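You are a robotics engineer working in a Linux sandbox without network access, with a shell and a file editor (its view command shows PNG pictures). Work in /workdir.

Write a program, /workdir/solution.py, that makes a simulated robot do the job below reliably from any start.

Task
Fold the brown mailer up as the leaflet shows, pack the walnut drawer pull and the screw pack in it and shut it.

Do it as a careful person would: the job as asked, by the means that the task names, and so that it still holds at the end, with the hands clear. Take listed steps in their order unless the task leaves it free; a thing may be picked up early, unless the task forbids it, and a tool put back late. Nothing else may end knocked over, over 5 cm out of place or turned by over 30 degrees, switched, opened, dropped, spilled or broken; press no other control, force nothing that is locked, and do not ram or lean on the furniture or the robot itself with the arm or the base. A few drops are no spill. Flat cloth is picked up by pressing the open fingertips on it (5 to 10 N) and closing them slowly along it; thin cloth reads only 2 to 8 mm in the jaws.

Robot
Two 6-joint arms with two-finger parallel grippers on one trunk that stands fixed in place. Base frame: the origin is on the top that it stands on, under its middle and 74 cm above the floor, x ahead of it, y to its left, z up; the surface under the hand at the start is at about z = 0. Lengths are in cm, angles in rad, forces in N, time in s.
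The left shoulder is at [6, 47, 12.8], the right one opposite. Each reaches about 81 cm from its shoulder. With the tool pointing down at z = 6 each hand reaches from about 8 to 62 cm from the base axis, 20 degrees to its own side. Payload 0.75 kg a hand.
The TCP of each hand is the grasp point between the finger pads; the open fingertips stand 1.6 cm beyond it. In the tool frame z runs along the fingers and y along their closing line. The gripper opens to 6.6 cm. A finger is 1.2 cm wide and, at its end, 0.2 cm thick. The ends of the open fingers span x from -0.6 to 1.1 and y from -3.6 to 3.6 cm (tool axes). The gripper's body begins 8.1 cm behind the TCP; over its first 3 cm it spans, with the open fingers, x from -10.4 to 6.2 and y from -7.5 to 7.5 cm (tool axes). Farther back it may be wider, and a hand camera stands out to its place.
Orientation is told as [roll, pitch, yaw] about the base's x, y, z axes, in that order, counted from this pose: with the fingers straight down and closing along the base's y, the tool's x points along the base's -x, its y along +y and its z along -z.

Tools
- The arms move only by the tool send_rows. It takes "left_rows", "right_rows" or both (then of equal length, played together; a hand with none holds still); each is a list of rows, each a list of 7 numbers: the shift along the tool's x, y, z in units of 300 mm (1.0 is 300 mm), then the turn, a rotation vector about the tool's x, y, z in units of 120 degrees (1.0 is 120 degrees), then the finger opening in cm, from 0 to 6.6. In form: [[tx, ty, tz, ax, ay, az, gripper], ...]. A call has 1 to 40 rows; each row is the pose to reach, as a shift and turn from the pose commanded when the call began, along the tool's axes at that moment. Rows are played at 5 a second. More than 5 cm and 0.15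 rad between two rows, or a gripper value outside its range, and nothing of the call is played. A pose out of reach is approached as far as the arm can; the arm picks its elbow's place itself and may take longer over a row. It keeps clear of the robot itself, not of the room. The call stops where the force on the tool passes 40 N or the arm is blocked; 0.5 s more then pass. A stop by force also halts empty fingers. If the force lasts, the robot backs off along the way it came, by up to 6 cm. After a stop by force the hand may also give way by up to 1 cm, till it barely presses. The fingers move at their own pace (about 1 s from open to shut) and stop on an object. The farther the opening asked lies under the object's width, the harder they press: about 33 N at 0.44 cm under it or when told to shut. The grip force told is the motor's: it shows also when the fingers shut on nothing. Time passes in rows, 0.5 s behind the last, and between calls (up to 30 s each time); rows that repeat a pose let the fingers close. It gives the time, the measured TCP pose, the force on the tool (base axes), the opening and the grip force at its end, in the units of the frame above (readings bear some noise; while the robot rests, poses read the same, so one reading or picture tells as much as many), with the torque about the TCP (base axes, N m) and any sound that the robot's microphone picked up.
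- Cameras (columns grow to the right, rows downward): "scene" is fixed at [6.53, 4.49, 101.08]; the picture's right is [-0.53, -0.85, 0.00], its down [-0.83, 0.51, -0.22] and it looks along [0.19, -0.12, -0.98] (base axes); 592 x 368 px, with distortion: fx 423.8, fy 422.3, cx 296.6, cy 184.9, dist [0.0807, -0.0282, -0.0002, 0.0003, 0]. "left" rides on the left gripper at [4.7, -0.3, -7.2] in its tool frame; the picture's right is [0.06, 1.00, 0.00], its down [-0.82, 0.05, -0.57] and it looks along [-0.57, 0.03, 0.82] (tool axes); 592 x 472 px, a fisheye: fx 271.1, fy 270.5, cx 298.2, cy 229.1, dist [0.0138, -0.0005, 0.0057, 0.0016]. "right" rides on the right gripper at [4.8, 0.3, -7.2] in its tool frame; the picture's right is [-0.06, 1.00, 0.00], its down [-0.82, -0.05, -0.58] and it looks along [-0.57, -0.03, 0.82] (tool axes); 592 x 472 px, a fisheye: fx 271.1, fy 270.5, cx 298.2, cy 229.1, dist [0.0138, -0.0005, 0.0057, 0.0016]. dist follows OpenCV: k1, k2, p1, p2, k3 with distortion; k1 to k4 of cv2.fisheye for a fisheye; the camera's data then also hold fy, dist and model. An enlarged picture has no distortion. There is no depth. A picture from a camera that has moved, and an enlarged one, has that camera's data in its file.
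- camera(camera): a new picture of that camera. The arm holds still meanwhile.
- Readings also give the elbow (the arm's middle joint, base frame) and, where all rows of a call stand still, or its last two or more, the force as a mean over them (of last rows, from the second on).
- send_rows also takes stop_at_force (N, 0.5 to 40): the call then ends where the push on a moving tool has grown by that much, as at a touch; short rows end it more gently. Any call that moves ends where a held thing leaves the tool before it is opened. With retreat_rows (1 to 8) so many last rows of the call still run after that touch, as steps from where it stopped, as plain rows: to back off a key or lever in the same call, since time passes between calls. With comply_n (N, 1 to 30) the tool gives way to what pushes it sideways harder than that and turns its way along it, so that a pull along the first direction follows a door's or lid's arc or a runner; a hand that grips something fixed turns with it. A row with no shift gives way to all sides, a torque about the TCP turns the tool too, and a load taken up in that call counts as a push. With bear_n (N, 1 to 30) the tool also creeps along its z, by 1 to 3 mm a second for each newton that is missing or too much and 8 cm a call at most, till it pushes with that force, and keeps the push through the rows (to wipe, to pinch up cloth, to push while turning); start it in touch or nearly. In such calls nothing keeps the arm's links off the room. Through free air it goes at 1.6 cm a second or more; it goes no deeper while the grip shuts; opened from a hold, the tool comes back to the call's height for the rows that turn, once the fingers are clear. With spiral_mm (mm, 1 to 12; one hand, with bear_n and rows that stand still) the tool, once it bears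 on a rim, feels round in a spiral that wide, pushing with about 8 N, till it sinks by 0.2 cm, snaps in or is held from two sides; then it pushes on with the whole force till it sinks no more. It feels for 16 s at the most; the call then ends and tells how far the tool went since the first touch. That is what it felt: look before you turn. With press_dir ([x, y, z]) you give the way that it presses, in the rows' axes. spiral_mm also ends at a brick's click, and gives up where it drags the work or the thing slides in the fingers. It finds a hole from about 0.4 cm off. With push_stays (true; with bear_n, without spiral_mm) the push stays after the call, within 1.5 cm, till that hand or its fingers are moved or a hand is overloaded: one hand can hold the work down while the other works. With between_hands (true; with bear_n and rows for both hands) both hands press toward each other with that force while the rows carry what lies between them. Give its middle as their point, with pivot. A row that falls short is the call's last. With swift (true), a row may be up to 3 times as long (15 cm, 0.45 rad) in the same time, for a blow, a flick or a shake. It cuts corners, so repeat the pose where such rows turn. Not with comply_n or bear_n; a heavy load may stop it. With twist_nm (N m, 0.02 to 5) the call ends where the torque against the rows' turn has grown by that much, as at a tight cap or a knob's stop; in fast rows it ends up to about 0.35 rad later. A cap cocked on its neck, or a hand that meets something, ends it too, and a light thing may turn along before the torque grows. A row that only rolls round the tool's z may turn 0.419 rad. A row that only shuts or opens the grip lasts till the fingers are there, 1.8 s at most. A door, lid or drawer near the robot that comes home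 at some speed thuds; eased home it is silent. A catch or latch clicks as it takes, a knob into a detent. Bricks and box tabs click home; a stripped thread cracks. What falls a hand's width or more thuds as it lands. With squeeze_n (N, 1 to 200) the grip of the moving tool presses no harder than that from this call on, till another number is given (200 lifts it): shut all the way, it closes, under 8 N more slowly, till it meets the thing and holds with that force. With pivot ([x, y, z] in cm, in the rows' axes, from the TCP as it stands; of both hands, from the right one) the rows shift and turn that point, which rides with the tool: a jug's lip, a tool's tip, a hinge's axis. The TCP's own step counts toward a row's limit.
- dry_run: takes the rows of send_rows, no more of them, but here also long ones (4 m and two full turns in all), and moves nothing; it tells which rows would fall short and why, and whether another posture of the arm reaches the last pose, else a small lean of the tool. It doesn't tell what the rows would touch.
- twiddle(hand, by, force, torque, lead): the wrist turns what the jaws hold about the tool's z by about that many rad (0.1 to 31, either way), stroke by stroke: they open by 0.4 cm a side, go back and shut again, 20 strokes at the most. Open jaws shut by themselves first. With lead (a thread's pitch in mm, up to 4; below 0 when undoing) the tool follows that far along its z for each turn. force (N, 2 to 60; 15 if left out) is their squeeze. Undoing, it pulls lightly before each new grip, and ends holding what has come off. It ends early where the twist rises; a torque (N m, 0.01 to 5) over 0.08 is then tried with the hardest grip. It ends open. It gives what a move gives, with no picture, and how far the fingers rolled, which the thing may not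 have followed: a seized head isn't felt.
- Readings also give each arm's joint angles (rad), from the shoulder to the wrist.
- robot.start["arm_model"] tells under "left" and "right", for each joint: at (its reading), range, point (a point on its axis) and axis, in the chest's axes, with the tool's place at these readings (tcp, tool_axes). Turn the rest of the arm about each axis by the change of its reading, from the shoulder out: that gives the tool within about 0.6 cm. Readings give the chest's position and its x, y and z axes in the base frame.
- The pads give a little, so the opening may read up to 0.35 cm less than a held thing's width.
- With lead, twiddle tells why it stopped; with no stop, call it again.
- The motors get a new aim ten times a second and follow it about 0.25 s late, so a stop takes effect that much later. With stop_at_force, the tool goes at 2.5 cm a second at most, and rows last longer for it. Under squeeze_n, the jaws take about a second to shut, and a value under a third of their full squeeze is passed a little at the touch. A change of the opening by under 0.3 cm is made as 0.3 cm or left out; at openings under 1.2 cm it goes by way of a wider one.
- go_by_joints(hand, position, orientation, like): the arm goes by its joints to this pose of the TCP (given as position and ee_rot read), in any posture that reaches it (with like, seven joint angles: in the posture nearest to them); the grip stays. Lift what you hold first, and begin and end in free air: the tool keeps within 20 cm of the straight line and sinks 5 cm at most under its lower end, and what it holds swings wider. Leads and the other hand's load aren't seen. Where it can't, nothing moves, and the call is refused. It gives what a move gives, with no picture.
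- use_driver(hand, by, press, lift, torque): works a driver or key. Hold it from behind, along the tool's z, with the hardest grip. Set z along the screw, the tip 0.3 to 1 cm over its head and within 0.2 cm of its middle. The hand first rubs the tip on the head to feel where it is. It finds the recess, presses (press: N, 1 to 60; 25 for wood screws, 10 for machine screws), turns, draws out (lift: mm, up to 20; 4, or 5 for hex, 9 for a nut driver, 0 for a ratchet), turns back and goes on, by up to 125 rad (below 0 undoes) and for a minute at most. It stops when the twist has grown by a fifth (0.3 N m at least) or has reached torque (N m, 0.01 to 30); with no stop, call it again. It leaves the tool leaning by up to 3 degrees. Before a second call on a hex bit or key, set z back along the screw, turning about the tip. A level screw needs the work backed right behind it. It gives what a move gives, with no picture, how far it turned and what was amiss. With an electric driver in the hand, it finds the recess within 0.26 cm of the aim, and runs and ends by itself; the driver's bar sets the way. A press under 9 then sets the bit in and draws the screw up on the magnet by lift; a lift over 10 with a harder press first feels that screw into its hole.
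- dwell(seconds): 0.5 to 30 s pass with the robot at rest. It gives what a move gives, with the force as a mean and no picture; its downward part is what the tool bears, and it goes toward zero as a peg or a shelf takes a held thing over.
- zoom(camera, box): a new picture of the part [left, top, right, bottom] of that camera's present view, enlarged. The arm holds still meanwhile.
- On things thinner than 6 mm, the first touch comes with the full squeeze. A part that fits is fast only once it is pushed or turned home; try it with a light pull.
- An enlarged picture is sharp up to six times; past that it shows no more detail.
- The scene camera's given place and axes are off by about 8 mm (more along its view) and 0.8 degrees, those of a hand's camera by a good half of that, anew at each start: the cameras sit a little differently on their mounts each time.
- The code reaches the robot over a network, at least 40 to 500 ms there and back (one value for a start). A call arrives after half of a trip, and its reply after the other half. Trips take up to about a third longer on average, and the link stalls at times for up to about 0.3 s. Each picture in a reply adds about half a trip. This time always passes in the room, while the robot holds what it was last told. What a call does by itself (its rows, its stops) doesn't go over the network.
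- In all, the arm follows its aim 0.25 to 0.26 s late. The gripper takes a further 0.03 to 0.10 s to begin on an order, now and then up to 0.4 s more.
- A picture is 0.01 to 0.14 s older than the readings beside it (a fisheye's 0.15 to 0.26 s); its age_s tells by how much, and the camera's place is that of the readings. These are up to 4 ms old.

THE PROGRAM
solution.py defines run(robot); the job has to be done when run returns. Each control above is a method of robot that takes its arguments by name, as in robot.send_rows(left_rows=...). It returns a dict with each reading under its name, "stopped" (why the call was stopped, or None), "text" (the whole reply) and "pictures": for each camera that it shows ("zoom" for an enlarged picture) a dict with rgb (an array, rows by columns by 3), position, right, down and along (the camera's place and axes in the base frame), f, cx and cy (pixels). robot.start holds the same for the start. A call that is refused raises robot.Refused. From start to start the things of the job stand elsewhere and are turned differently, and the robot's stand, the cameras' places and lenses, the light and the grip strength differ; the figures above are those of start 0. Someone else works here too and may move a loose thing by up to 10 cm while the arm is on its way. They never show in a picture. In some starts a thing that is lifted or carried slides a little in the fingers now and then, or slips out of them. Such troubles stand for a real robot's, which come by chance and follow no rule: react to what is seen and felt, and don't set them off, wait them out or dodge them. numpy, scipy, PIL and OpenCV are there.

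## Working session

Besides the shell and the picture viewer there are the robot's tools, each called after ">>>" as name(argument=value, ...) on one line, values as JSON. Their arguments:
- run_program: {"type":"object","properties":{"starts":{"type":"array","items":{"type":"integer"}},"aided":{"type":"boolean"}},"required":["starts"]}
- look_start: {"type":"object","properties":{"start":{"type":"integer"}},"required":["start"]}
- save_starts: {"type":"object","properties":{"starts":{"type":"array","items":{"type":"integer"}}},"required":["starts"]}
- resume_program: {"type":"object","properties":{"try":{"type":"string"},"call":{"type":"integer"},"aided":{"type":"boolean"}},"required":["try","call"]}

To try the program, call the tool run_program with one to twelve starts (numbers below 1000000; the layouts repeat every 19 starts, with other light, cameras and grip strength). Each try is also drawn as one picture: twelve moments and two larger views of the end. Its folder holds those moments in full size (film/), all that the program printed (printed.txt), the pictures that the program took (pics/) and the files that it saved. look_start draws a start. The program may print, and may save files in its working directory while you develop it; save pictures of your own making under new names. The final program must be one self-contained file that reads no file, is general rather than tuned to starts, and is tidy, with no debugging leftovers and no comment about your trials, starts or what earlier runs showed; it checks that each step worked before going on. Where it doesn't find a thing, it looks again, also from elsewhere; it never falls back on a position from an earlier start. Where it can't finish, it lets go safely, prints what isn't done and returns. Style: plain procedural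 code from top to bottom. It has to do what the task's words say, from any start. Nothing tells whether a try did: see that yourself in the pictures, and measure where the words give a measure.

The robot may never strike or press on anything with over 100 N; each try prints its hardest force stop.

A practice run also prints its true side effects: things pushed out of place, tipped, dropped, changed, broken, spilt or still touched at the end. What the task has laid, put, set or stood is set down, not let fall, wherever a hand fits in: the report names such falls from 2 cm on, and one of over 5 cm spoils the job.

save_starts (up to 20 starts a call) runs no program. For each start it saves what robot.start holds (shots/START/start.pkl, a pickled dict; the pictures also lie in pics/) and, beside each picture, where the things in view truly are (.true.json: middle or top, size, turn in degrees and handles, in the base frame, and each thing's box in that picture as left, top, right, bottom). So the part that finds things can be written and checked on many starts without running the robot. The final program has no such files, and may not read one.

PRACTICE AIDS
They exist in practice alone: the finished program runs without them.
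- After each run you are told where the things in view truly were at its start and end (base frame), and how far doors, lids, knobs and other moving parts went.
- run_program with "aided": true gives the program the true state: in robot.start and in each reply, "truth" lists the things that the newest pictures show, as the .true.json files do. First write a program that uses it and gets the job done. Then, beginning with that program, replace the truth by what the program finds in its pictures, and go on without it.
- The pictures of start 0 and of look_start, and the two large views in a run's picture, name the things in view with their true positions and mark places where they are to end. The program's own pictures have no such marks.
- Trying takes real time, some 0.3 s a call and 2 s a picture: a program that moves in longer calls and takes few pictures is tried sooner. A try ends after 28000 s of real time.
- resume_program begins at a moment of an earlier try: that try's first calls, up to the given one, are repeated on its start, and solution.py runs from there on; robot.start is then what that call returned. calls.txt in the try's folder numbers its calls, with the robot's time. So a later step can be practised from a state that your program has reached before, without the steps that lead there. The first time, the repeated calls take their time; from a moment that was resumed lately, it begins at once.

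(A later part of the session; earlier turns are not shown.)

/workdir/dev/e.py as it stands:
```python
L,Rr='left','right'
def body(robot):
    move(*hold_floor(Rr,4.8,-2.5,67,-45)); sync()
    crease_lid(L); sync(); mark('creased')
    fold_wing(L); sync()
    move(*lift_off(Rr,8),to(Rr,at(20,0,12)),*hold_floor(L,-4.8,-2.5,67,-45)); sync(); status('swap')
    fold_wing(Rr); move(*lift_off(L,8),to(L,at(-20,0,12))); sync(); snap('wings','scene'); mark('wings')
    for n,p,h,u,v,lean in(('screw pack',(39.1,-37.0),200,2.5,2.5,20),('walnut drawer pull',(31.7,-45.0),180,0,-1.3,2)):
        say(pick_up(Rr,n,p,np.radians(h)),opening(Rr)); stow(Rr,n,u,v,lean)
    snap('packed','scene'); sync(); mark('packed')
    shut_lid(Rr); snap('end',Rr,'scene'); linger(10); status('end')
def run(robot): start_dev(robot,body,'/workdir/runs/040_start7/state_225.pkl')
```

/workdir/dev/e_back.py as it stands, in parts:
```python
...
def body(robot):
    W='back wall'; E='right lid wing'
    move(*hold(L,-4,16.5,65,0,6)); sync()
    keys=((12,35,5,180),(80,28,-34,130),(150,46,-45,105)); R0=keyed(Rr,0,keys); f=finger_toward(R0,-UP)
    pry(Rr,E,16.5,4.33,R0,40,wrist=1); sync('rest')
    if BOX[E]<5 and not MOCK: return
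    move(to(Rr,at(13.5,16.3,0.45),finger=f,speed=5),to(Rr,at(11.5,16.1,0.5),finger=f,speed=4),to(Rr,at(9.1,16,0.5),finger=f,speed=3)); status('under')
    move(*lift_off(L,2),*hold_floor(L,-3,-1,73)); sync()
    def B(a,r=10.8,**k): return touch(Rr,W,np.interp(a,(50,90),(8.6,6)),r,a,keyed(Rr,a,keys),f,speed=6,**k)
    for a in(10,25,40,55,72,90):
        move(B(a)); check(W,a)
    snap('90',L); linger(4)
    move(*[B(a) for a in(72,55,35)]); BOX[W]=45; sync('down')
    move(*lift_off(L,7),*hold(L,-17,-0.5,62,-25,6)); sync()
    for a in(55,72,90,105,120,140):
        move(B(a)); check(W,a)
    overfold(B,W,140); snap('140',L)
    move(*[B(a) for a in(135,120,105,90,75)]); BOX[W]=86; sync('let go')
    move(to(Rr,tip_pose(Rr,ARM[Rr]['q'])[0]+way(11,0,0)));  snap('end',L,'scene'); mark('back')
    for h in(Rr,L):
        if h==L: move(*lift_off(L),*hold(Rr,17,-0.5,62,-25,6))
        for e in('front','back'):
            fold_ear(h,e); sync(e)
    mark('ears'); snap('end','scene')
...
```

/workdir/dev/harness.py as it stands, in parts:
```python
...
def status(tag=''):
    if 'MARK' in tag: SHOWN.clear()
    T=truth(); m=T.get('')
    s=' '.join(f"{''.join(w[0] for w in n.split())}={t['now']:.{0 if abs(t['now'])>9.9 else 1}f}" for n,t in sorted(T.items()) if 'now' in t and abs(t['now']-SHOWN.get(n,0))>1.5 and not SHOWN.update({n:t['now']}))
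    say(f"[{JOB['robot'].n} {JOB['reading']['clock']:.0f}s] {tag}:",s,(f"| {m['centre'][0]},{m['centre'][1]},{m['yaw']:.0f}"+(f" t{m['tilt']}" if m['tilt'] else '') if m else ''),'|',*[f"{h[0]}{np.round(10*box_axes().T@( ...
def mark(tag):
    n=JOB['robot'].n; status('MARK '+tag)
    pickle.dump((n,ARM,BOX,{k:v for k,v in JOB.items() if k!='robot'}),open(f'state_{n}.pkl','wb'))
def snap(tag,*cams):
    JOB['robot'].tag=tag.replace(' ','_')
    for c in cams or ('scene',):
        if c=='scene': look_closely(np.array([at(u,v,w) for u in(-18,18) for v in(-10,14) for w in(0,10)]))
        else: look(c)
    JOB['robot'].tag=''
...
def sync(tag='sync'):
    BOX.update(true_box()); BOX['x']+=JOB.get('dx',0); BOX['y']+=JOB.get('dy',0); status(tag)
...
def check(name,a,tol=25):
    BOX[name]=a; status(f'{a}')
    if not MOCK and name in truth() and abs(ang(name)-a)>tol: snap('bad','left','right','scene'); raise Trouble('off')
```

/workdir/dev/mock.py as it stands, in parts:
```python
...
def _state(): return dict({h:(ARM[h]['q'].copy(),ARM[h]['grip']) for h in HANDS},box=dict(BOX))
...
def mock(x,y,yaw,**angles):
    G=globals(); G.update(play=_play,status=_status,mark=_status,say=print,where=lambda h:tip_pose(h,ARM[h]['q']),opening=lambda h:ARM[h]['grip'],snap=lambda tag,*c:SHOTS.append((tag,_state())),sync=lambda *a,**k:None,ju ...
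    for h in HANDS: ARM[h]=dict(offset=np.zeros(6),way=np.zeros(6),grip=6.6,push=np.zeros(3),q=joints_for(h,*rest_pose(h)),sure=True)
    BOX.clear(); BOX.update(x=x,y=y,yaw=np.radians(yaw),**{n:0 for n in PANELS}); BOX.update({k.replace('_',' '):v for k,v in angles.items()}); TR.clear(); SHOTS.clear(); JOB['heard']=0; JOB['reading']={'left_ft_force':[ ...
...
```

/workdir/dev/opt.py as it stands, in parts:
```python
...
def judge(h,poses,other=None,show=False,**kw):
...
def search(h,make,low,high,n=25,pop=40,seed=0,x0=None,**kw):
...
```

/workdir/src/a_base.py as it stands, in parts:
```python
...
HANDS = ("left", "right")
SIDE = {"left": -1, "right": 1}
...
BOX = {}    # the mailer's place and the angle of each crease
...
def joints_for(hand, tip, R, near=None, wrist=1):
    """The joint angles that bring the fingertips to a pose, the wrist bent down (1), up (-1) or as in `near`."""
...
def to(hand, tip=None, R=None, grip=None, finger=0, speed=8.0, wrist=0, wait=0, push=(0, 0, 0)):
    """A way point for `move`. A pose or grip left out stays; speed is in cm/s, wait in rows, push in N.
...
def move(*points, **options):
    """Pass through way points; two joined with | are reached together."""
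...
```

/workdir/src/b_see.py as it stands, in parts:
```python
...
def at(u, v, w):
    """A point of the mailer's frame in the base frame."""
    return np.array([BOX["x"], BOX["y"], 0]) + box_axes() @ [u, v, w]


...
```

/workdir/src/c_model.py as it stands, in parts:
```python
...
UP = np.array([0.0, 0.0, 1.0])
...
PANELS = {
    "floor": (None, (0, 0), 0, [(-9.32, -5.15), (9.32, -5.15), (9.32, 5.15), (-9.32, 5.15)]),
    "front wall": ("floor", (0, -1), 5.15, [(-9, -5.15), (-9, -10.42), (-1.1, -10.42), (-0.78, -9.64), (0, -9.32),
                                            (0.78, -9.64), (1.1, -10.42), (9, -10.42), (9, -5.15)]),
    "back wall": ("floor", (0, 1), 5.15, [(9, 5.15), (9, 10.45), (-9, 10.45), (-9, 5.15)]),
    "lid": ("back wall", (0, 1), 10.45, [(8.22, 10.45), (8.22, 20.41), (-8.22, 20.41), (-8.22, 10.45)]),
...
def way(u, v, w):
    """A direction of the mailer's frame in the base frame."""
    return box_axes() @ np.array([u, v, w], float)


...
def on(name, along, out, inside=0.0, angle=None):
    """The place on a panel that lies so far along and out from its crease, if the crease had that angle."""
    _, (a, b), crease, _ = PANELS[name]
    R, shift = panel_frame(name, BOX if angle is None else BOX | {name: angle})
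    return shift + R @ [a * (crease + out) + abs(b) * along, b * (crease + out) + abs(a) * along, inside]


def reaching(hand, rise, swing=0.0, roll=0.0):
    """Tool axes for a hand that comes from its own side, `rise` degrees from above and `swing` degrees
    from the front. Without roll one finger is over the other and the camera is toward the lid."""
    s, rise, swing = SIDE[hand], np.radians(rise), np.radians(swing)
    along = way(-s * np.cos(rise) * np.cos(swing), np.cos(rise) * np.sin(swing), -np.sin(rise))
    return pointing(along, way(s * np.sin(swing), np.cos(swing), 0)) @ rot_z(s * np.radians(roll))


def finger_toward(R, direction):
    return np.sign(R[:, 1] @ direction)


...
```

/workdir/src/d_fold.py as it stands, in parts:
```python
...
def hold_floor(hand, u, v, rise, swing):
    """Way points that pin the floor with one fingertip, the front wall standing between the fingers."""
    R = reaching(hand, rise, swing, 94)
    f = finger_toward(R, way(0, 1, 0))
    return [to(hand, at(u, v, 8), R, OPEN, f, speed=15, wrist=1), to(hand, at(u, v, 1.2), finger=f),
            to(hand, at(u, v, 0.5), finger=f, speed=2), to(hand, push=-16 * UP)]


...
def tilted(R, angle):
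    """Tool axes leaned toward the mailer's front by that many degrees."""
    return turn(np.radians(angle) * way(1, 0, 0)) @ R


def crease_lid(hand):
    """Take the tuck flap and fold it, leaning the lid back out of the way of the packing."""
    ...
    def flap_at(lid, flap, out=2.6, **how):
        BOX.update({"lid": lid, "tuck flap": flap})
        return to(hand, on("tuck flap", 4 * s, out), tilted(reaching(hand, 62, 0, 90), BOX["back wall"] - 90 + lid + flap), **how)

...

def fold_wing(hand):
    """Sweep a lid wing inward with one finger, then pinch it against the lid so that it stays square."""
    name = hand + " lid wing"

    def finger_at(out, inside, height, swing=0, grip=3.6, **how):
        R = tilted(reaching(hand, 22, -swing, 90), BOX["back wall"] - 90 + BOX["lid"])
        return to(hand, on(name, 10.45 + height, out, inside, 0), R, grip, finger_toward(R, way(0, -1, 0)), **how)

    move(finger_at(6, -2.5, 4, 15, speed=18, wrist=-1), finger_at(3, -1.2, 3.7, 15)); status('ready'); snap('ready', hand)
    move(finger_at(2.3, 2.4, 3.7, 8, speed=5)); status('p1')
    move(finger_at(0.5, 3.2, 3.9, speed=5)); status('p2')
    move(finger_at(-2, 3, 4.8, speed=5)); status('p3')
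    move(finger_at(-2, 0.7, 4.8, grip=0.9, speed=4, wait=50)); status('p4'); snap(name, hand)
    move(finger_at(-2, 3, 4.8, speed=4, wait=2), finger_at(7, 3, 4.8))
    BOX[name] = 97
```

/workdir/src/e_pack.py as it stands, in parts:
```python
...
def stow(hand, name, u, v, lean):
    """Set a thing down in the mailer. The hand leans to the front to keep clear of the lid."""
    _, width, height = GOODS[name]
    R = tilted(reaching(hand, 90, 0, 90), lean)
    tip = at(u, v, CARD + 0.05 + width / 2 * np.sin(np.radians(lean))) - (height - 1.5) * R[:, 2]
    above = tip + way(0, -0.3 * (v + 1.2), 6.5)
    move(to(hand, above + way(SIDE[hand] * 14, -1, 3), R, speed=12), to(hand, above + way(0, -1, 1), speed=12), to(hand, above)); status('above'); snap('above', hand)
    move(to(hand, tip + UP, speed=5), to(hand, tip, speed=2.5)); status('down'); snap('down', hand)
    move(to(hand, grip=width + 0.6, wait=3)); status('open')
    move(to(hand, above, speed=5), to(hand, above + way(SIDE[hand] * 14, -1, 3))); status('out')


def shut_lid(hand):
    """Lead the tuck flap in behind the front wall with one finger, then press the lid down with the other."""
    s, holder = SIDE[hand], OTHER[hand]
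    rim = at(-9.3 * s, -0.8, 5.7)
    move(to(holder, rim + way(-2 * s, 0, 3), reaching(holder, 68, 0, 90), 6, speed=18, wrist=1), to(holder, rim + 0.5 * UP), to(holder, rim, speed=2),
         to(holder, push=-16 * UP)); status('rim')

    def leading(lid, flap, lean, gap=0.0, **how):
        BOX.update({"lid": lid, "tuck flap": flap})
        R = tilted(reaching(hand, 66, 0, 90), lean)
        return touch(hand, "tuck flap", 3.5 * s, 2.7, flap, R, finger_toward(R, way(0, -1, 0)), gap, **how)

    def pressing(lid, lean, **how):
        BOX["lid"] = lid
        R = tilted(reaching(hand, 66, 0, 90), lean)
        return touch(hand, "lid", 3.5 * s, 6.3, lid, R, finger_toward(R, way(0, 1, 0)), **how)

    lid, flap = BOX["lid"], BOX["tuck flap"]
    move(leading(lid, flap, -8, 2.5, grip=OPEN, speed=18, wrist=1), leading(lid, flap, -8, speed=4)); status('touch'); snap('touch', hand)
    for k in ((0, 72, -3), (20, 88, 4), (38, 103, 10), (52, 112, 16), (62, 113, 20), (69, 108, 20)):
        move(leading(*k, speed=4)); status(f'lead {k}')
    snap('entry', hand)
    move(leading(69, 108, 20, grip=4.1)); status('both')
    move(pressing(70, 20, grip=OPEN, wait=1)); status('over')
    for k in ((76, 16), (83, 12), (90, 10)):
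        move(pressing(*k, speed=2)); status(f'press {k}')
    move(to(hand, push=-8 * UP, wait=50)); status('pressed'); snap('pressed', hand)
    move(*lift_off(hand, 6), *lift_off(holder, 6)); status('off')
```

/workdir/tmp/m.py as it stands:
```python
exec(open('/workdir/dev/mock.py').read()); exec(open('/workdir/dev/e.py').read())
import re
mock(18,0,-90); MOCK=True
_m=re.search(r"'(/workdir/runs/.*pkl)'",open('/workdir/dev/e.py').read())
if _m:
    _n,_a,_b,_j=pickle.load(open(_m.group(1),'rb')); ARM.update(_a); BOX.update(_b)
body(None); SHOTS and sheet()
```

View /workdir/tmp/a.png

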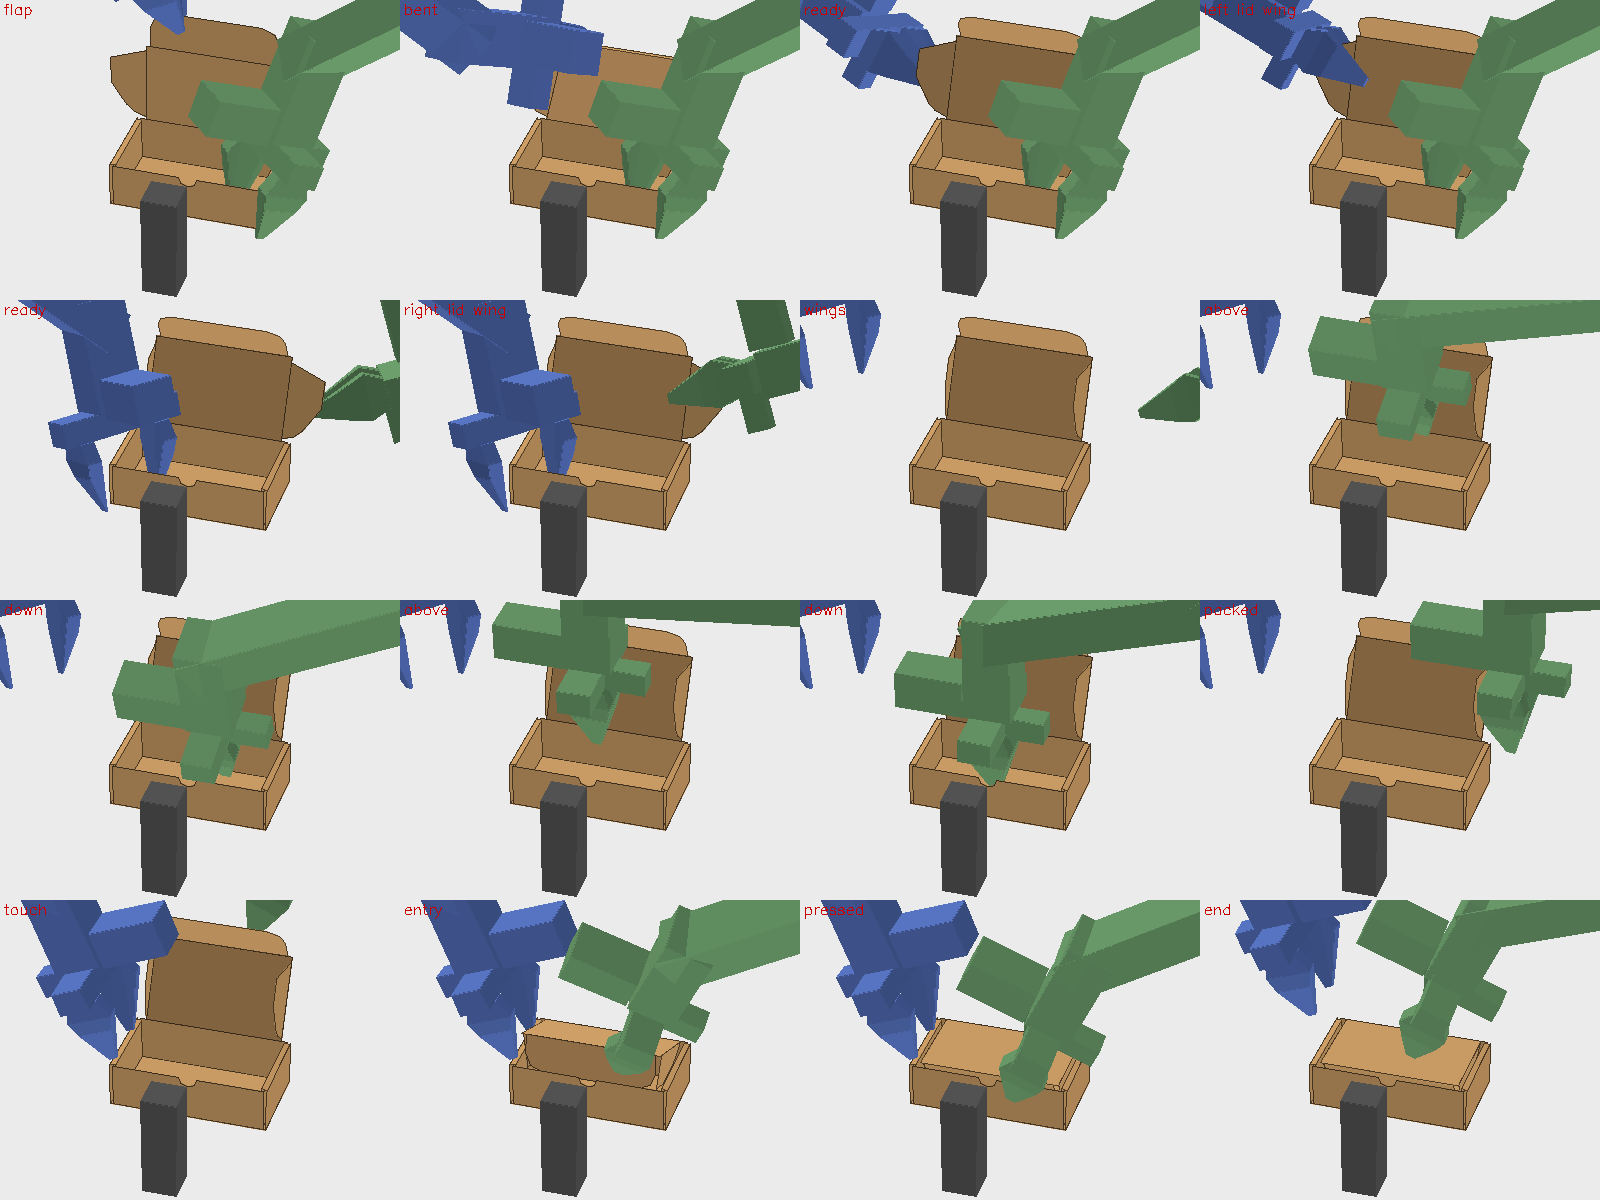

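```bash
cd /workdir; sed -i 's/on("tuck flap", 4 \* s, out), tilted(reaching(hand, 62, 0, 90)/on("tuck flap", 5 * s, out), tilted(reaching(hand, 57, 0, 90)/; s/reaching(hand, 66, 0, 90), lean/reaching(hand, 62, 0, 90), lean/; s/"tuck flap", 3.5 \* s/"tuck flap", 4.6 * s/; s/"lid", 3.5 \* s/"lid", 4.6 * s/; s/reaching(holder, 68, 0, 90)/reaching(holder, 66, 0, 90)/' src/d_fold.py src/e_pack.py
cat > tmp/o.py <<'E'
exec(open('/workdir/dev/opt.py').read())
A={n.replace(' ','_'):90 for n in PANELS if n!='floor'}
A.update(lid=-20,tuck_flap=52,left_lid_wing=97,right_lid_wing=0)
mock(18,0,-90,**A)
L,Rr=HANDS
def mk(u,v,e,s,r):
    R=reaching(L,e,s,r); return [(at(u,v,.6),R,6.6,finger_toward(R,way(0,1,0)),{})]
print(judge(L,mk(-4.8,-2.5,67,-45,94),show=True))
search(L,mk,(-6,-3.5,45,-50,90),(2,0,90,30,100),n=10)
def mk(u,v,e,s,g):
    R=reaching(L,e,s,90); return [(at(u,v,.6),R,g,0,{})]
search(L,mk,(-6,-3.5,45,-50,0),(2,0,90,30,3),n=10)
E
python3 tmp/o.py; python3 tmp/m.py | grep -E "hands|pole|leaf"
```

```text
   [-0.54  0.77  1.45] pole=1.1 body/llw=-1.5 fin/liw=1.2
-1.4619302431856032
best [ 2.  -2.  89.7 30.  93.7] 1.13
   [ 0.    1.21 -0.45] pole=1.3
best [  0.6  -1.6  90.  -50.    0.9] 0.42
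   [-0.    1.15  1.08] pole=1.2 body/l=0.7 fin/fw=1.0
flap: 7.6s [-0.4  0.9  0.7] [ 0.5  0.8 -1.4] hands=3.81 | l.fin-/tf-0.1 l.fin+/tf-0.1
bent: 5.8s [ 1.9  0.6 -1. ] [ 0.5  0.8 -1.4] hands=3.73 | l.fin-/tf-0.1 l.fin+/tf-0.1
above: 13.6s [-0.4  1.2  1.6] [-0.4  1.2  0. ] rq5=0.03 rpole=4.65 rleaf=0.59 |
above: 11.0s [-0.4  1.2  1.6] [-0.   1.3 -0.2] hands=3.81 |
out: 3.2s [-0.4  1.2  1.6] [-0.   1.2 -0.2] hands=3.81 |
both: 0.4s [-0.3  0.6  0.6] [-0.6  0.5  0.3] rpole=4.55 | r.fin-/l-0.0
over: 0.6s [-0.3  0.6  0.6] [-0.6  0.5  0.4] rpole=3.46 |
press (76, 16): 0.4s [-0.3  0.6  0.6] [-0.5  0.5  0.2] rpole=3.90 |
press (83, 12): 0.4s [-0.3  0.6  0.6] [-0.3  0.5  0.1] rpole=4.84 hands=3.92 |
press (90, 10): 0.4s [-0.3  0.6  0.6] [-0.2  0.4  0. ] hands=3.66 |
pressed: 10.2s [-0.3  0.6  0.6] [-0.2  0.4  0. ] hands=3.66 |
off: 3.0s [-0.2  0.8  0.5] [-0.2  0.6 -0. ] hands=3.66 |
end: 0.0s [-0.2  0.8  0.5] [-0.2  0.6 -0. ] hands=3.66 |
```

```bash
cd /workdir; cat > tmp/o.py <<'E'
exec(open('/workdir/dev/opt.py').read())
A={n.replace(' ','_'):90 for n in PANELS if n!='floor'}
A.update(lid=-20,tuck_flap=52,left_lid_wing=97,right_lid_wing=0)
mock(18,0,-90,**A)
L,Rr=HANDS
S=[]; status=lambda t='':S.append(_state())
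fold_wing(Rr); BOX['right lid wing']=0
others=[s[Rr] for s in S[1:]]
def mk(u,v,e,s,r):
    R=reaching(L,e,s,r); return [(at(u,v,.6),R,6.6,finger_toward(R,way(0,1,0)),{'lid':l}) for l in(-5,-15,-20,-20)]
search(L,mk,(-6,-3.5,45,-50,90),(2,0,90,30,100),n=10,other=others)
print(judge(L,mk(-3,-2.3,85,0,94),show=True,other=others))
E
python3 tmp/o.py
```

```text
best [ -4.9  -1.3  88.9 -20.7  92. ] 0.26
   [-0.01  0.98  0.52] pole=1.2 body/l=1.3
   [-0.01  0.98  0.52] pole=1.2 body/l=1.5
   [-0.01  0.98  0.52] pole=1.2 body/l=1.8
   [-0.01  0.98  0.52] pole=1.2 body/l=1.8
   [-0.02  0.93  0.09] pole=-0.5 body/llw=1.3
   [-0.02  0.93  0.09] pole=-0.5 body/llw=1.2
   [-0.02  0.93  0.09] pole=-0.5 body/llw=1.2
   [-0.02  0.93  0.09] pole=-0.5 body/llw=1.2
-1.2389506109726216
```

```bash
cd /workdir; sed -i 's/hold_floor(L,-4.8,-2.5,67,-45)/hold_floor(L,-4.9,-1.4,88,-20)/; s/to(L,at(-20,0,12))/to(L,at(-24,0,12))/' dev/e.py; python3 tmp/m.py | sed -n 10,16p; ./mk dev/e.py
```

```text
swap: 13.6s [-0.   0.9  0.5] [ 0.4  1.2 -1.5] lq5=0.04 |
ready: 9.4s [-0.   0.9  0.5] [-1.6 -1.3  1. ] rq5=0.00 |
p1: 0.8s [-0.   0.9  0.5] [-1.4 -1.1  1.1]  |
p2: 0.4s [-0.   0.9  0.5] [-1.3 -1.   1.1]  |
p3: 0.6s [-0.   0.9  0.5] [-1.3 -0.9  1.2]  |
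p4: 10.6s [-0.   0.9  0.5] [-1.3 -0.9  1.2]  |
wings: 6.4s [-0.   1.2  0.8] [-1.5 -1.1  1.1]  |
```

>>> resume_program(try="040_start7", call=225, aided=true)

```text
start 7: the program ran to its end; ended at 708 s after 65 calls; force stops 1, the hardest at 47 N; side effects: order box lid is still touched; order box left side is still touched; order box right dust is still touched; picture: runs/041_start7/film.png
truly, at the start (base frame, cm): brown mailer middle [22.4, 2.1, 0.2], turned -79.0 degrees; walnut drawer pull middle [21.8, -26.9, 1.3], turned -45.0 degrees; brown mailer inside top [22.8, 2.2, 0.3], turned -79.0 degrees; screw pack middle [35.0, -23.5, 1.1], turned -108.0 degrees; brown mailer lid middle [37.6, 4.9, 0.2], turned to -0.0 degrees (shut 90.0, open 0.0); brown mailer back wall middle [30.1, 3.5, 0.2], turned to -0.0 degrees (shut 90.0, open 0.0); brown mailer right lid wing middle [39.5, -5.0, 0.2], turned to 0.0 degrees (shut 90.0, open 0.0); brown mailer right back ear middle [32.0, -7.5, 0.2], turned to 0.0 degrees (shut 90.0, open 0.0); brown mailer tuck flap middle [44.7, 6.3, 0.2], turned to -0.0 degrees (shut 90.0, open 0.0); brown mailer left lid wing middle [35.8, 14.9, 0.2], turned to 0.0 degrees (shut 90.0, open 0.0); brown mailer left back ear middle [27.9, 14.5, 0.2], turned to 0.0 degrees (shut 90.0, open 0.0); brown mailer right outer wall middle [24.6, -9.7, 0.2], turned to -0.0 degrees (shut 90.0, open 0.0); brown mailer right wall top middle [25.2, -12.7, 0.2], turned to -0.0 degrees (shut 90.0, open 0.0); brown mailer left outer wall middle [20.2, 13.9, 0.2], turned to -0.0 degrees (shut 90.0, open 0.0); brown mailer right inner wall middle [25.7, -15.5, 0.2], turned to 0.0 degrees (shut 90.0, open 0.0); mailer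 leaflet middle [61.2, 6.6, 13.3], turned -93.0 degrees
truly, at the end (base frame, cm): brown mailer middle [15.9, 1.4, 0.2], turned -108.0 degrees; walnut drawer pull middle [14.6, 1.4, 1.6], turned 69.0 degrees; brown mailer inside top [16.3, 1.3, 0.3], turned -108.0 degrees; screw pack middle [16.7, -2.8, 1.4], turned -110.0 degrees; brown mailer left wall top middle [18.6, 9.9, 5.5], turned to 84.9 degrees (shut 90.0, open 0.0); brown mailer left outer wall middle [18.7, 10.3, 2.8], turned to 90.5 degrees (shut 90.0, open 0.0); brown mailer left inner wall middle [18.5, 9.6, 2.9], turned to 94.3 degrees (shut 90.0, open 0.0); brown mailer left front ear middle [15.8, 10.9, 2.7], turned to 90.0 degrees (shut 90.0, open 0.0); brown mailer lid middle [20.1, 0.1, 10.4], turned to 5.3 degrees (shut 90.0, open 0.0); brown mailer right wall top middle [13.1, -7.2, 5.5], turned to 79.9 degrees (shut 90.0, open 0.0); brown mailer left back ear middle [21.4, 9.1, 2.6], turned to 90.0 degrees (shut 90.0, open 0.0); brown mailer right lid wing middle [16.8, -9.5, 10.5], turned to 6.9 degrees (shut 90.0, open 0.0); brown mailer left lid wing middle [23.2, 9.7, 10.5], turned to 0.6 degrees (shut 90.0, open 0.0); brown mailer right inner wall middle [13.3, -6.8, 3.0], turned to 99.2 degrees (shut 90.0, open 0.0); brown mailer right outer wall middle [13.0, -7.5, 2.8], turned to 89.6 degrees (shut 90.0, open 0.0); brown mailer tuck flap middle [17.4, 0.9, 14.9], turned to 93.3 degrees (shut 90.0, open 0.0)
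truly, parts that move: brown mailer lid turns from 90 (shut) to 0 (open) degrees: -0 at the start, -42.5 to 12.4 on the way, 5.3 at the end; brown mailer back wall turns from 90 (shut) to 0 (open) degrees: -0 at the start, -0 to 91.5 on the way, 91.5 at the end; brown mailer right lid wing turns from 90 (shut) to 0 (open) degrees: 0 at the start, -1.1 to 21.6 on the way, 6.9 at the end; brown mailer right back ear turns from 90 (shut) to 0 (open) degrees: 0 at the start, 0 to 89.5 on the way, 89.5 at the end; brown mailer tuck flap turns from 90 (shut) to 0 (open) degrees: -0 at the start, -0 to 163 on the way, 93.3 at the end; brown mailer left lid wing turns from 90 (shut) to 0 (open) degrees: 0 at the start, -12.6 to 19.5 on the way, 0.6 at the end; brown mailer left back ear turns from 90 (shut) to 0 (open) degrees: 0 at the start, 0 to 90.6 on the way, 90 at the end; brown mailer right outer wall turns from 90 (shut) to 0 (open) degrees: -0 at the start, -0 to 89.6 on the way, 89.6 at the end
```

```bash
cd /workdir; ./see 4 400 16
```

```text
runs/041_start7
[226 545s] sync: fw=90 lbe=89 lfe=89 liw=94 low=90 lwt=85 rbe=89 riw=99 row=90 rwt=80 | 17.6,0.8,-91 | l[1 1 0] r[1 1 0]
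[227 552s] flap: bw=89 l=-1.7 rlw=6.2 | 17.6,0.8,-91 | l[-1  0 -4]g0.18 r[ 1  1 -1]
[229 559s] bent: bw=87 l=-42 tf=106 | 17.7,0.8,-91 | l[2 1 4]g0.18 r[ 1  2 -1]
[231 564s] off: bw=89 l=-22 rfe=89 tf=54 | 17.7,0.8,-91 | l[ 0  1 -2] r[ 1  2 -1]
[231 564s] sync:  | 17.7,0.8,-91 | l[ 0  1 -2] r[ 1  2 -1]
[231 564s] MARK creased: bw=89 fw=90 lfe=89 l=-22 rbe=89 rfe=89 riw=99 rlw=6.2 row=90 rwt=80 tf=54 | 17.7,0.8,-91 | l[ 0  1 -2] r[ 1  2 -1]
[234 574s] ready: lbe=89 liw=94 low=90 lwt=85 | 17.7,0.8,-91 | l[1 1 3] r[ 1  2 -1]
[236 576s] p1: bw=92 llw=15 l=-7.9 | 17.6,0.8,-91 | l[-3  8 -2] r[ 1  2 -1]
[237 576s] p2: llw=17 l=2.0 | 17.6,0.8,-91 | l[-5 11  0] r[ 1  2 -1]
[238 578s] p3: llw=20 | 17.6,0.8,-91 | l[-6 12 -1] r[ 1  1 -1]
[240 589s] p4: llw=10 l=-2.3 | 17.5,0.8,-90 | l[0 1 1] r[ 1  1 -1]
[242 592s] sync: llw=6.2 | 17.3,0.9,-89 | l[1 1 1] r[ 1  0 -1]
[245 607s] sync:  | 18.2,0.3,-84 | l[-2 -1 -2] r[ 1 -1 -2]
[245 607s] swap:  | 18.2,0.3,-84 | l[-2 -1 -2] r[ 1 -1 -2]
[248 615s] ready:  | 18.2,0.3,-84 | l[-2 -1 -2] r[-1 -1  3]
[250 617s] p1: rlw=22 | 18.2,0.3,-84 | l[-2 -1 -2] r[2 5 0]
[251 618s] p2: l=6.0 | 18.2,0.3,-84 | l[-3 -1 -2] r[ 5 10  1]
[252 619s] p3: l=12 rlw=16 | 18.2,0.4,-84 | l[-3 -1 -2] r[5 7 0]
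[254 631s] p4: l=4.1 rlw=11 | 18.2,0.4,-84 | l[-3 -1 -2] r[0 1 0]
[257 639s] sync: l=0.1 rlw=9.4 tf=52 | 19.2,1.3,-91 | l[1 0 0] r[ 0 -1  0]
[258 639s] MARK wings: lfe=89 liw=94 llw=6.1 low=90 lwt=85 rfe=89 riw=99 rlw=9.4 row=90 rwt=80 tf=52 | 19.2,1.3,-91 | l[1 0 0] r[ 0 -1  0]
True 3.48
[262 658s] above: bw=91 fw=90 tf=58 | 19.9,2.6,-88 t2 | l[-1 -1 -1] r[ 3 -2  0]g3.48
[264 661s] down: bw=89 l=-6.8 tf=143 | 20.2,2.8,-88 t4 | l[-1 -1 -1] r[-2  3  6]g3.48
[266 664s] open: lbe=89 l=-9.3 tf=141 | 20.2,2.8,-88 t4 | l[-1  0 -1] r[-2  5  6]
[267 668s] out: tf=71 | 20.1,2.1,-87 | l[-1  0  0] r[-1  0  0]
True 2.09
[269 680s] above: l=-2.8 tf=80 | 20.1,2.1,-87 t2 | l[-1  0  0] r[ 3 -1 -3]g2.09
[271 683s] down: l=-11 tf=163 | 20.2,2.2,-87 | l[-1  0  0] r[-2  2  5]g2.09
[273 686s] open: l=-13 | 20.0,2.1,-88 t1 | l[-1  0  0] r[-2  4  5]
[274 689s] out: l=-2.6 tf=87 | 19.0,2.1,-90 | l[-1  0  0] r[-2  1  0]
[275 689s] sync:  | 19.0,2.1,-90 | l[-1  0  0] r[-2  1  0]
[275 689s] MARK packed: lfe=89 liw=94 llw=6.1 low=90 lwt=85 l=-2.6 rfe=89 riw=99 rlw=9.4 row=90 rwt=80 tf=87 | 19.0,2.1,-90 | l[-1  0  0] r[-2  1  0]
[276 692s] rim: fw=89 | 19.0,2.1,-90 | l[-1 -1 -2] r[-1  1  0]
[277 695s] touch: bw=89 tf=91 | 19.0,2.1,-90 | l[-2 -1 -3] r[-1  0  1]
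[279 696s] lead (0, 72, -3): rbe=89 tf=94 | 19.0,2.1,-90 | l[-2 -1 -3] r[-1  0  0]
[280 698s] lead (20, 88, 4): llw=2.1 l=1.1 | 19.0,2.1,-90 | l[-2 -1 -3] r[0 0 0]
[281 700s] lead (38, 103, 10): llw=-9.5 l=5.1 | 19.0,2.1,-90 | l[-2 -1 -3] r[ 1 13  8]
[282 701s] lead (52, 112, 16):  | 17.7,1.8,-97 | l[-3 -2 -4] r[1 5 2]
[283 702s] lead (62, 113, 20): l=7.5 | 17.2,1.6,-101 | l[-3 -2 -4] r[1 5 1]
[284 703s] lead (69, 108, 20): llw=-13 l=9.2 | 17.1,1.5,-101 | l[-4 -2 -4] r[1 7 2]
[286 704s] both: bw=91 lbe=90 rlw=-1.1 | 16.3,1.4,-106 | l[-4 -2 -4] r[ 1 16  4]
[287 705s] over: llw=-1.6 rlw=5.1 | 15.7,1.3,-109 | l[-5 -2 -6] r[2 9 0]
[288 706s] press (76, 16):  | 15.7,1.3,-109 | l[-5 -2 -6] r[ 2 12  4]
[289 707s] press (83, 12): l=6.9 | 15.9,1.4,-108 | l[-5 -2 -6] r[ 1 16 11]
  ! 290 stopped in row 2 (right hand): the force on the tool passed its limit at 47 N (the readings are from after the stop); the commanded pose is now the measured one
Traceback (most recent call last):
  File "solution.py", line 980, in start_dev
    body(spy)
    ~~~~^^^^^
  File "solution.py", line 1009, in body
    shut_lid(Rr); snap('end',Rr,'scene'); linger(10); status('end')
    ~~~~~~~~^^^^
  File "solution.py", line 931, in shut_lid
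    move(pressing(*k, speed=2)); status(f'press {k}')
    ~~~~^^^^^^^^^^^^^^^^^^^^^^^
  File "solution.py", line 271, in move
    return play({h: tracks[h][1:] for h in HANDS if any(h in point for point in points)}, **options)
  File "solution.py", line 207, in play
    reply = JOB["robot"].send_rows(**rows, **options)
  File "solution.py", line 952, in f
    if r['stopped'] and STRICT and 'left the tool' not in r['stopped']: raise RuntimeError('stopped')
                                                                        ^^^^^^^^^^^^^^^^^^^^^^^^^^^^^
RuntimeError: stopped
```

View /workdir/tmp/a.png

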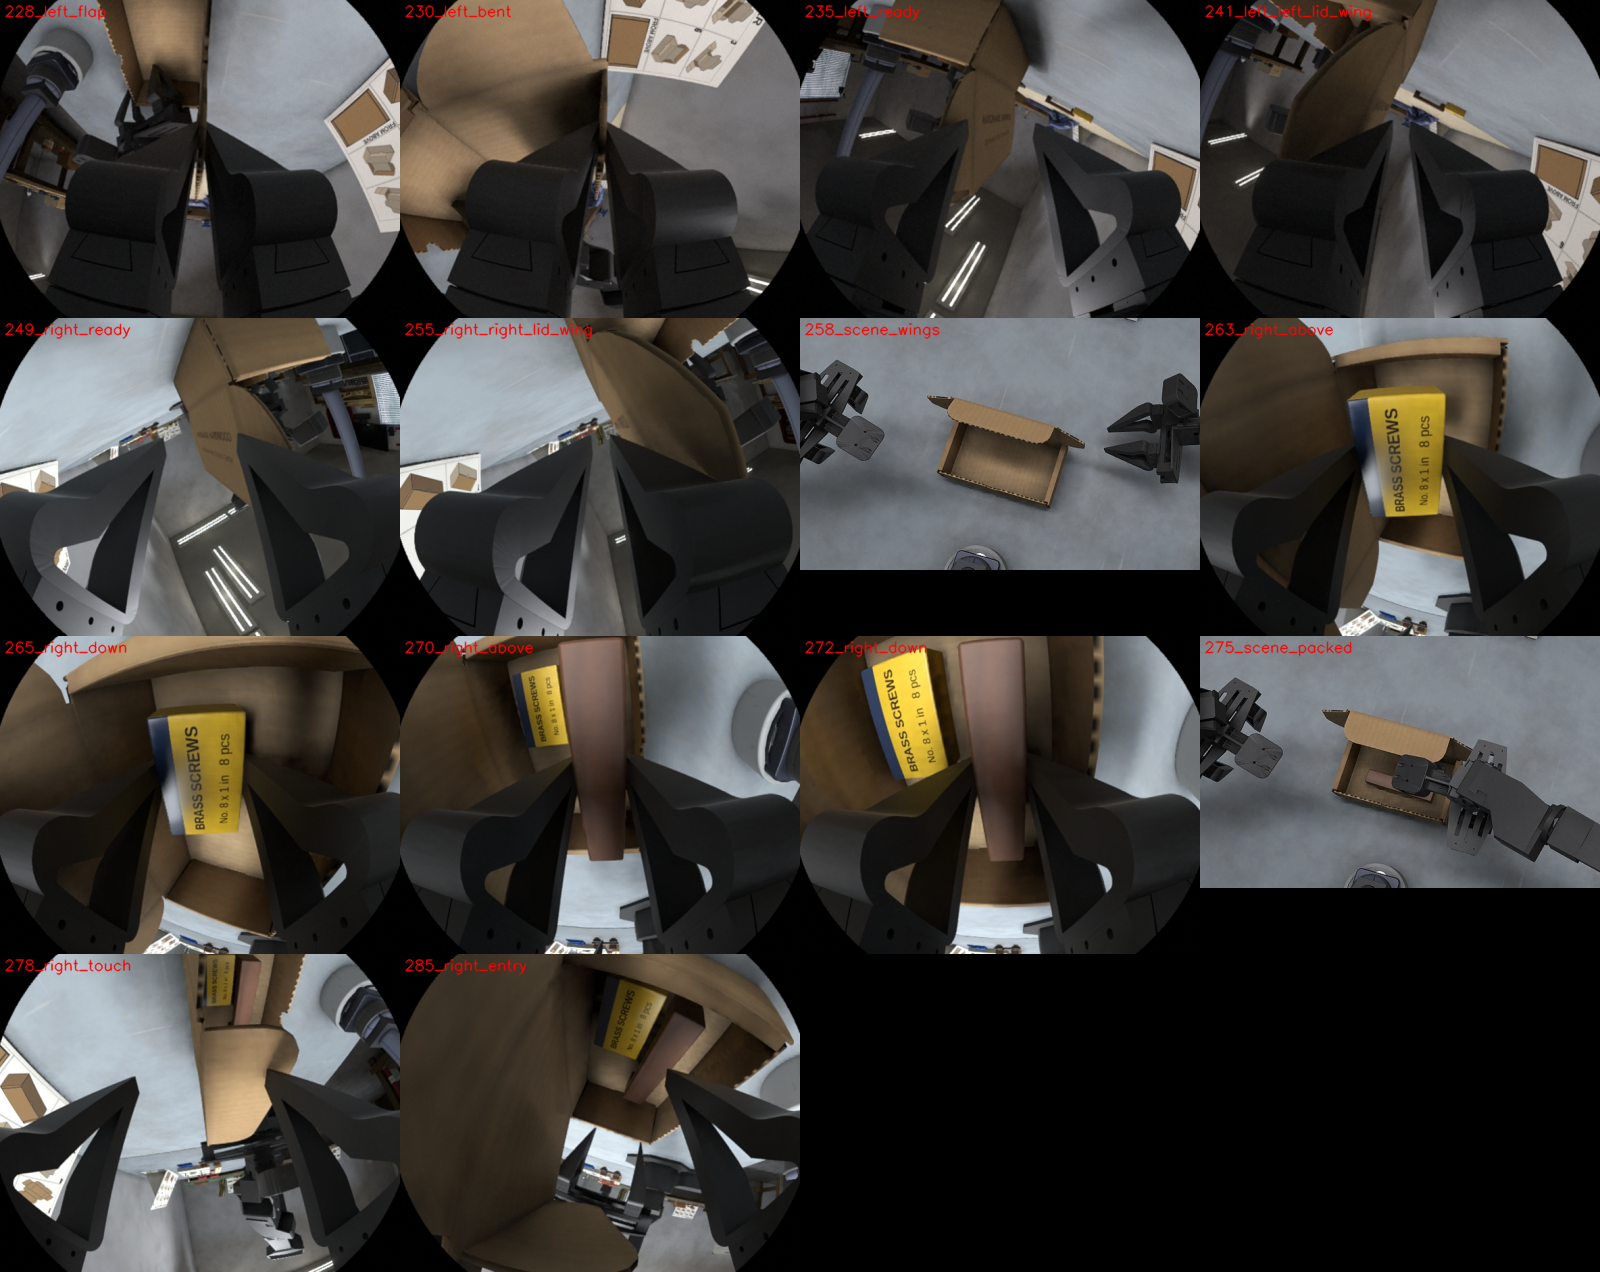

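```bash
cd /workdir; cat > tmp/o.py <<'E'
exec(open('/workdir/dev/opt.py').read())
A={n.replace(' ','_'):90 for n in PANELS if n!='floor'}
A.update(lid=-22,tuck_flap=54,left_lid_wing=0,right_lid_wing=0)
mock(18,0,-90,**A)
L,Rr=HANDS; W='right lid wing'
def holder(u,v,e,s):
    R=reaching(L,e,s,94); return joints_for(L,at(u,v,.6)-finger_toward(R,way(0,1,0))*3.3*R[:,1],R),6.6
for hp in((-4.8,-2.5,67,-45),(-4.9,-1.4,88,-20)):
  for lo,hi in((-10,35),(35,85)):
    def mk(r0,dr,lid,s):
        P=[]
        for t in(0,.25,.5,.75,1):
            st={'lid':-22+(lid+22)*t,W:100*t}; BOX.update(st)
            P.append((on(W,10.45+s,2.7),tilted(reaching(Rr,r0+dr*t,100*t,90),st['lid']),0.35 if t else 4,0,st))
        return P
    search(Rr,mk,(lo,-12,-48,4.5),(hi,12,-15,7.3),n=8,pop=25,other=holder(*hp),soft={W:2})
E
python3 tmp/o.py
```

```text
best [-10.    2.1 -47.6   6.2] -1.06
   [-0.81 -1.61  0.52] lim=1.4
   [-0.06 -1.22  0.46] step=1.0
   [ 0.96 -0.82 -0.13] step=-0.8
   [ 1.84 -0.98 -0.88] hands=1.4 step=0.1
   [ 2.24 -1.38 -1.29] pole=-0.1 hands=-0.3
best [ 55.1 -11.4 -48.    6.2] 0.55
   [ 0.82  1.04 -1.12] 
   [ 0.69  0.87 -0.54] 
   [0.35 0.87 0.21] step=1.0
   [0.08 1.12 0.84] step=1.8
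   [-0.02  1.53  1.23] body/tf=1.9 fin/tf=1.1
best [ -9.8  10.1 -46.6   6.8] -1.65
   [-0.82 -1.59  0.54] lim=1.6
   [-0.11 -1.12  0.48] step=1.3
   [ 0.99 -0.69 -0.22] hands=0.3 step=-1.3
   [ 1.96 -0.91 -1.04] hands=-0.5 step=-0.5
   [ 2.36 -1.37 -1.4 ] pole=1.0 hands=-1.0
best [ 56.2 -11.9 -48.    6.1] 0.48
   [ 0.79  1.05 -1.1 ] 
   [ 0.67  0.89 -0.53] 
   [0.36 0.89 0.21] step=1.1
   [0.09 1.13 0.83] hands=1.7 step=1.9
   [-0.01  1.53  1.22] body/tf=1.9 fin/tf=1.0 hands=1.7
```

```bash
cd /workdir; python3 - <<'E'
s=open('src/d_fold.py').read()
a=s.index("def fold_wing")
s=s[:a]+'''def fold_wing(hand):
    """Take a lid wing and fold it, then pinch it against the lid so that it stays square."""
    name = hand + " lid wing"

    def wing_at(lid, wing, out=2.7, **how):
        BOX.update({"lid": lid, name: wing})
        return to(hand, on(name, 16.5, out), tilted(reaching(hand, 50 - wing / 20, wing, 90), lid), **how)

    def finger_at(lid, out, inside, grip=4.2, **how):
        BOX["lid"] = lid
        R = tilted(reaching(hand, 28, 0, 90), lid)
        return to(hand, on(name, 16.1, out, inside, 0), R, grip, finger_toward(R, way(0, -1, 0)), **how)

    lid, wing = BOX["lid"], BOX[name]
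    move(wing_at(lid, wing, 7.5, grip=5, speed=18, wrist=1), wing_at(lid, wing), wing_at(lid, wing, grip=0, wait=2)); status('wing'); snap('wing', hand)
    move(wing_at(-29, 26), wing_at(-35, 52), wing_at(-42, 78), wing_at(-48, 105, wait=10)); check(name, 105)
    move(wing_at(-36, 78), wing_at(-25, 52), wing_at(-25, 52, grip=3, wait=2), wing_at(-25, 52, 7)); check(name, 52, 15)
    move(finger_at(-25, 6.5, 2.6)); status('p1'); snap('p1', hand)
    move(finger_at(-25, 0.3, 2.6, speed=5)); check(name, 90)
    move(finger_at(-27, -2, 2.5, speed=5)); check(name, 128)
    move(finger_at(-32, -2, 0.7, grip=0.9, speed=4), finger_at(-48, -2, 0.7, grip=0.9, speed=4, wait=50)); check(name, 164); snap(name, hand)
    move(finger_at(-28, -2, 2.8, speed=4, wait=2), finger_at(-27, 7, 2.8))
    BOX[name] = 97


'''
open('src/d_fold.py','w').write(s)
s=open('dev/e.py').read()
s=s.replace("""    move(*hold_floor(Rr,4.8,-2.5,67,-45)); sync()
    crease_lid(L); sync(); mark('creased')
""","").replace('040_start7/state_225','041_start7/state_231').replace("mark('wings')","mark('wings'); check('lid',-27,8)")
open('dev/e.py','w').write(s)
s=open('src/e_pack.py').read()
s=s.replace("status(f'lead {k}')","check('lid', k[0], 14)").replace("status(f'press {k}')","check('lid', k[0], 10)")
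open('src/e_pack.py','w').write(s)
E
python3 tmp/m.py; ./mk dev/e.py
```

```text
wing: 5.6s [-0.9  1.   1.3] [ 0.5  0.8 -1.4]  | l.fin-/llw-0.1 l.fin+/llw-0.1
105: 5.6s [ 0.   1.6 -1.3] [ 0.5  0.8 -1.4]  | l.fin-/llw-0.1 l.fin+/llw-0.1
52: 3.6s [-0.   0.7 -0.5] [ 0.5  0.8 -1.4]  |
p1: 2.6s [-1.4  1.1  1.8] [ 0.5  0.8 -1.4]  |
90: 1.4s [-1.5  1.   1.8] [ 0.5  0.8 -1.4]  | l.fin-/llw-0.0
128: 0.6s [-1.6  1.   1.7] [ 0.5  0.8 -1.4]  | l.fin-/llw-0.1
164: 11.2s [-1.5  1.2  1.5] [ 0.5  0.8 -1.4]  | l.fin-/llw-0.1
swap: 11.6s [-0.   0.9  0.5] [ 0.4  1.2 -1.5]  |
wing: 4.0s [-0.   0.9  0.5] [ 0.9  1.  -1.1]  | r.fin-/rlw-0.1 r.fin+/rlw-0.1
105: 5.4s [-0.   0.9  0.5] [-0.   1.6  1.3]  | r.fin-/rlw-0.1 r.fin+/rlw-0.1
52: 3.6s [-0.   0.9  0.5] [-0.   0.7  0.6]  |
p1: 2.6s [-0.   0.9  0.5] [ 1.5  1.  -1.8]  |
90: 1.4s [-0.   0.9  0.5] [ 1.6  0.9 -1.8]  | r.fin+/rlw-0.0
128: 0.6s [-0.   0.9  0.5] [ 1.6  0.9 -1.7]  | r.fin+/rlw-0.2
164: 11.2s [-0.   0.9  0.5] [ 1.6  1.1 -1.5]  | r.fin+/rlw-0.0
wings: 6.6s [-0.   1.2  0.8] [ 1.5  1.1 -1.8]  |
-27: 0.0s [-0.   1.2  0.8] [ 1.5  1.1 -1.8]  |
False 0.0
above: 11.0s [-0.   1.2  0.8] [-0.4  1.2  0. ] rpole=4.76 rleaf=0.59 |
down: 1.6s [-0.   1.2  0.8] [-0.4  1.1  0.1]  |
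open: 1.4s [-0.   1.2  0.8] [-0.4  1.1  0.1]  |
out: 3.2s [-0.   1.2  0.8] [-0.4  1.2  0. ]  |
False 0.0
above: 10.8s [-0.   1.2  0.8] [-0.   1.3 -0.2] hands=1.66 |
down: 1.6s [-0.   1.2  0.8] [-0.   1.2 -0.2] hands=1.83 |
open: 1.2s [-0.   1.2  0.8] [-0.   1.2 -0.2]  |
out: 3.2s [-0.   1.2  0.8] [-0.   1.2 -0.2] hands=1.67 |
packed: 0.0s [-0.   1.2  0.8] [-0.   1.2 -0.2]  |
rim: 2.2s [-0.3  0.6  0.6] [-0.   1.2 -0.2]  |
touch: 2.8s [-0.3  0.6  0.6] [ 0.4  1.1 -0.8]  |
0: 1.6s [-0.3  0.6  0.6] [ 0.3  1.  -0.6]  |
20: 1.2s [-0.3  0.6  0.6] [ 0.1  0.8 -0.4]  | r.fin+/tf-0.0
38: 1.0s [-0.3  0.6  0.6] [-0.1  0.7 -0.3]  | r.fin+/tf-0.0
52: 0.6s [-0.3  0.6  0.6] [-0.3  0.6 -0. ]  |
62: 0.4s [-0.3  0.6  0.6] [-0.5  0.5  0.2]  |
69: 0.4s [-0.3  0.6  0.6] [-0.5  0.5  0.2]  |
both: 0.4s [-0.3  0.6  0.6] [-0.6  0.5  0.3] rpole=4.58 | r.fin-/l-0.1
over: 0.6s [-0.3  0.6  0.6] [-0.6  0.5  0.4] rpole=3.46 |
76: 0.4s [-0.3  0.6  0.6] [-0.5  0.5  0.2] rpole=3.91 |
83: 0.4s [-0.3  0.6  0.6] [-0.3  0.5  0.1] rpole=4.86 hands=3.94 |
90: 0.4s [-0.3  0.6  0.6] [-0.2  0.4  0. ] hands=3.68 |
pressed: 10.2s [-0.3  0.6  0.6] [-0.2  0.4  0. ] hands=3.68 |
off: 3.0s [-0.2  0.8  0.5] [-0.2  0.6 -0. ] hands=3.68 |
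end: 0.0s [-0.2  0.8  0.5] [-0.2  0.6 -0. ] hands=3.68 |
```

```bash
cd /workdir; sed -i 's/to(L,at(-24,0,12))/to(L,*rest_pose(L),speed=18,wrist=1)/' dev/e.py; python3 - <<'E'
s=open('/workdir/src/e_pack.py').read()
a=s.index("    above = tip + way(0, -0.3"); b=s.index("def shut_lid")
s=s[:a]+'''    above, beside = at(u, -0.5, 8), at(u + 14 * SIDE[hand], -1, 10)
    aslant = tilted(reaching(hand, 90, 0, 90), 12)
    move(to(hand, beside, aslant, speed=12), to(hand, above, speed=12)); status('above'); snap('above', hand)
    move(to(hand, tip + UP, R, speed=5), to(hand, tip, speed=2.5)); status('down'); snap('down', hand)
    move(to(hand, grip=width + 0.6, wait=3)); status('open')
    move(to(hand, tip + 1.5 * UP, speed=4), to(hand, above, aslant, speed=5), to(hand, beside)); status('out')


'''+s[b:]
open('/workdir/src/e_pack.py','w').write(s)
E
python3 tmp/m.py | sed -n 16,30p; ./mk dev/e.py
```

```text
wings: 7.4s [0.  1.6 0.3] [ 1.5  1.1 -1.8]  |
-27: 0.0s [0.  1.6 0.3] [ 1.5  1.1 -1.8]  |
False 0.0
above: 10.8s [0.  1.6 0.3] [-0.2  1.3 -0.1] rleaf=0.59 |
down: 1.8s [0.  1.6 0.3] [-0.4  1.1  0.1]  |
open: 1.4s [0.  1.6 0.3] [-0.4  1.1  0.1]  |
out: 3.4s [0.  1.6 0.3] [-0.2  1.1 -0.1]  |
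False 0.0
above: 11.0s [0.  1.6 0.3] [-0.2  1.3 -0.1]  |
down: 1.6s [0.  1.6 0.3] [-0.   1.2 -0.2]  |
open: 1.2s [0.  1.6 0.3] [-0.   1.2 -0.2]  |
out: 3.4s [0.  1.6 0.3] [-0.2  1.2 -0.1]  |
packed: 0.0s [0.  1.6 0.3] [-0.2  1.2 -0.1]  |
rim: 3.4s [-0.3  0.6  0.6] [-0.2  1.2 -0.1]  |
touch: 3.0s [-0.3  0.6  0.6] [ 0.4  1.1 -0.8]  |
```

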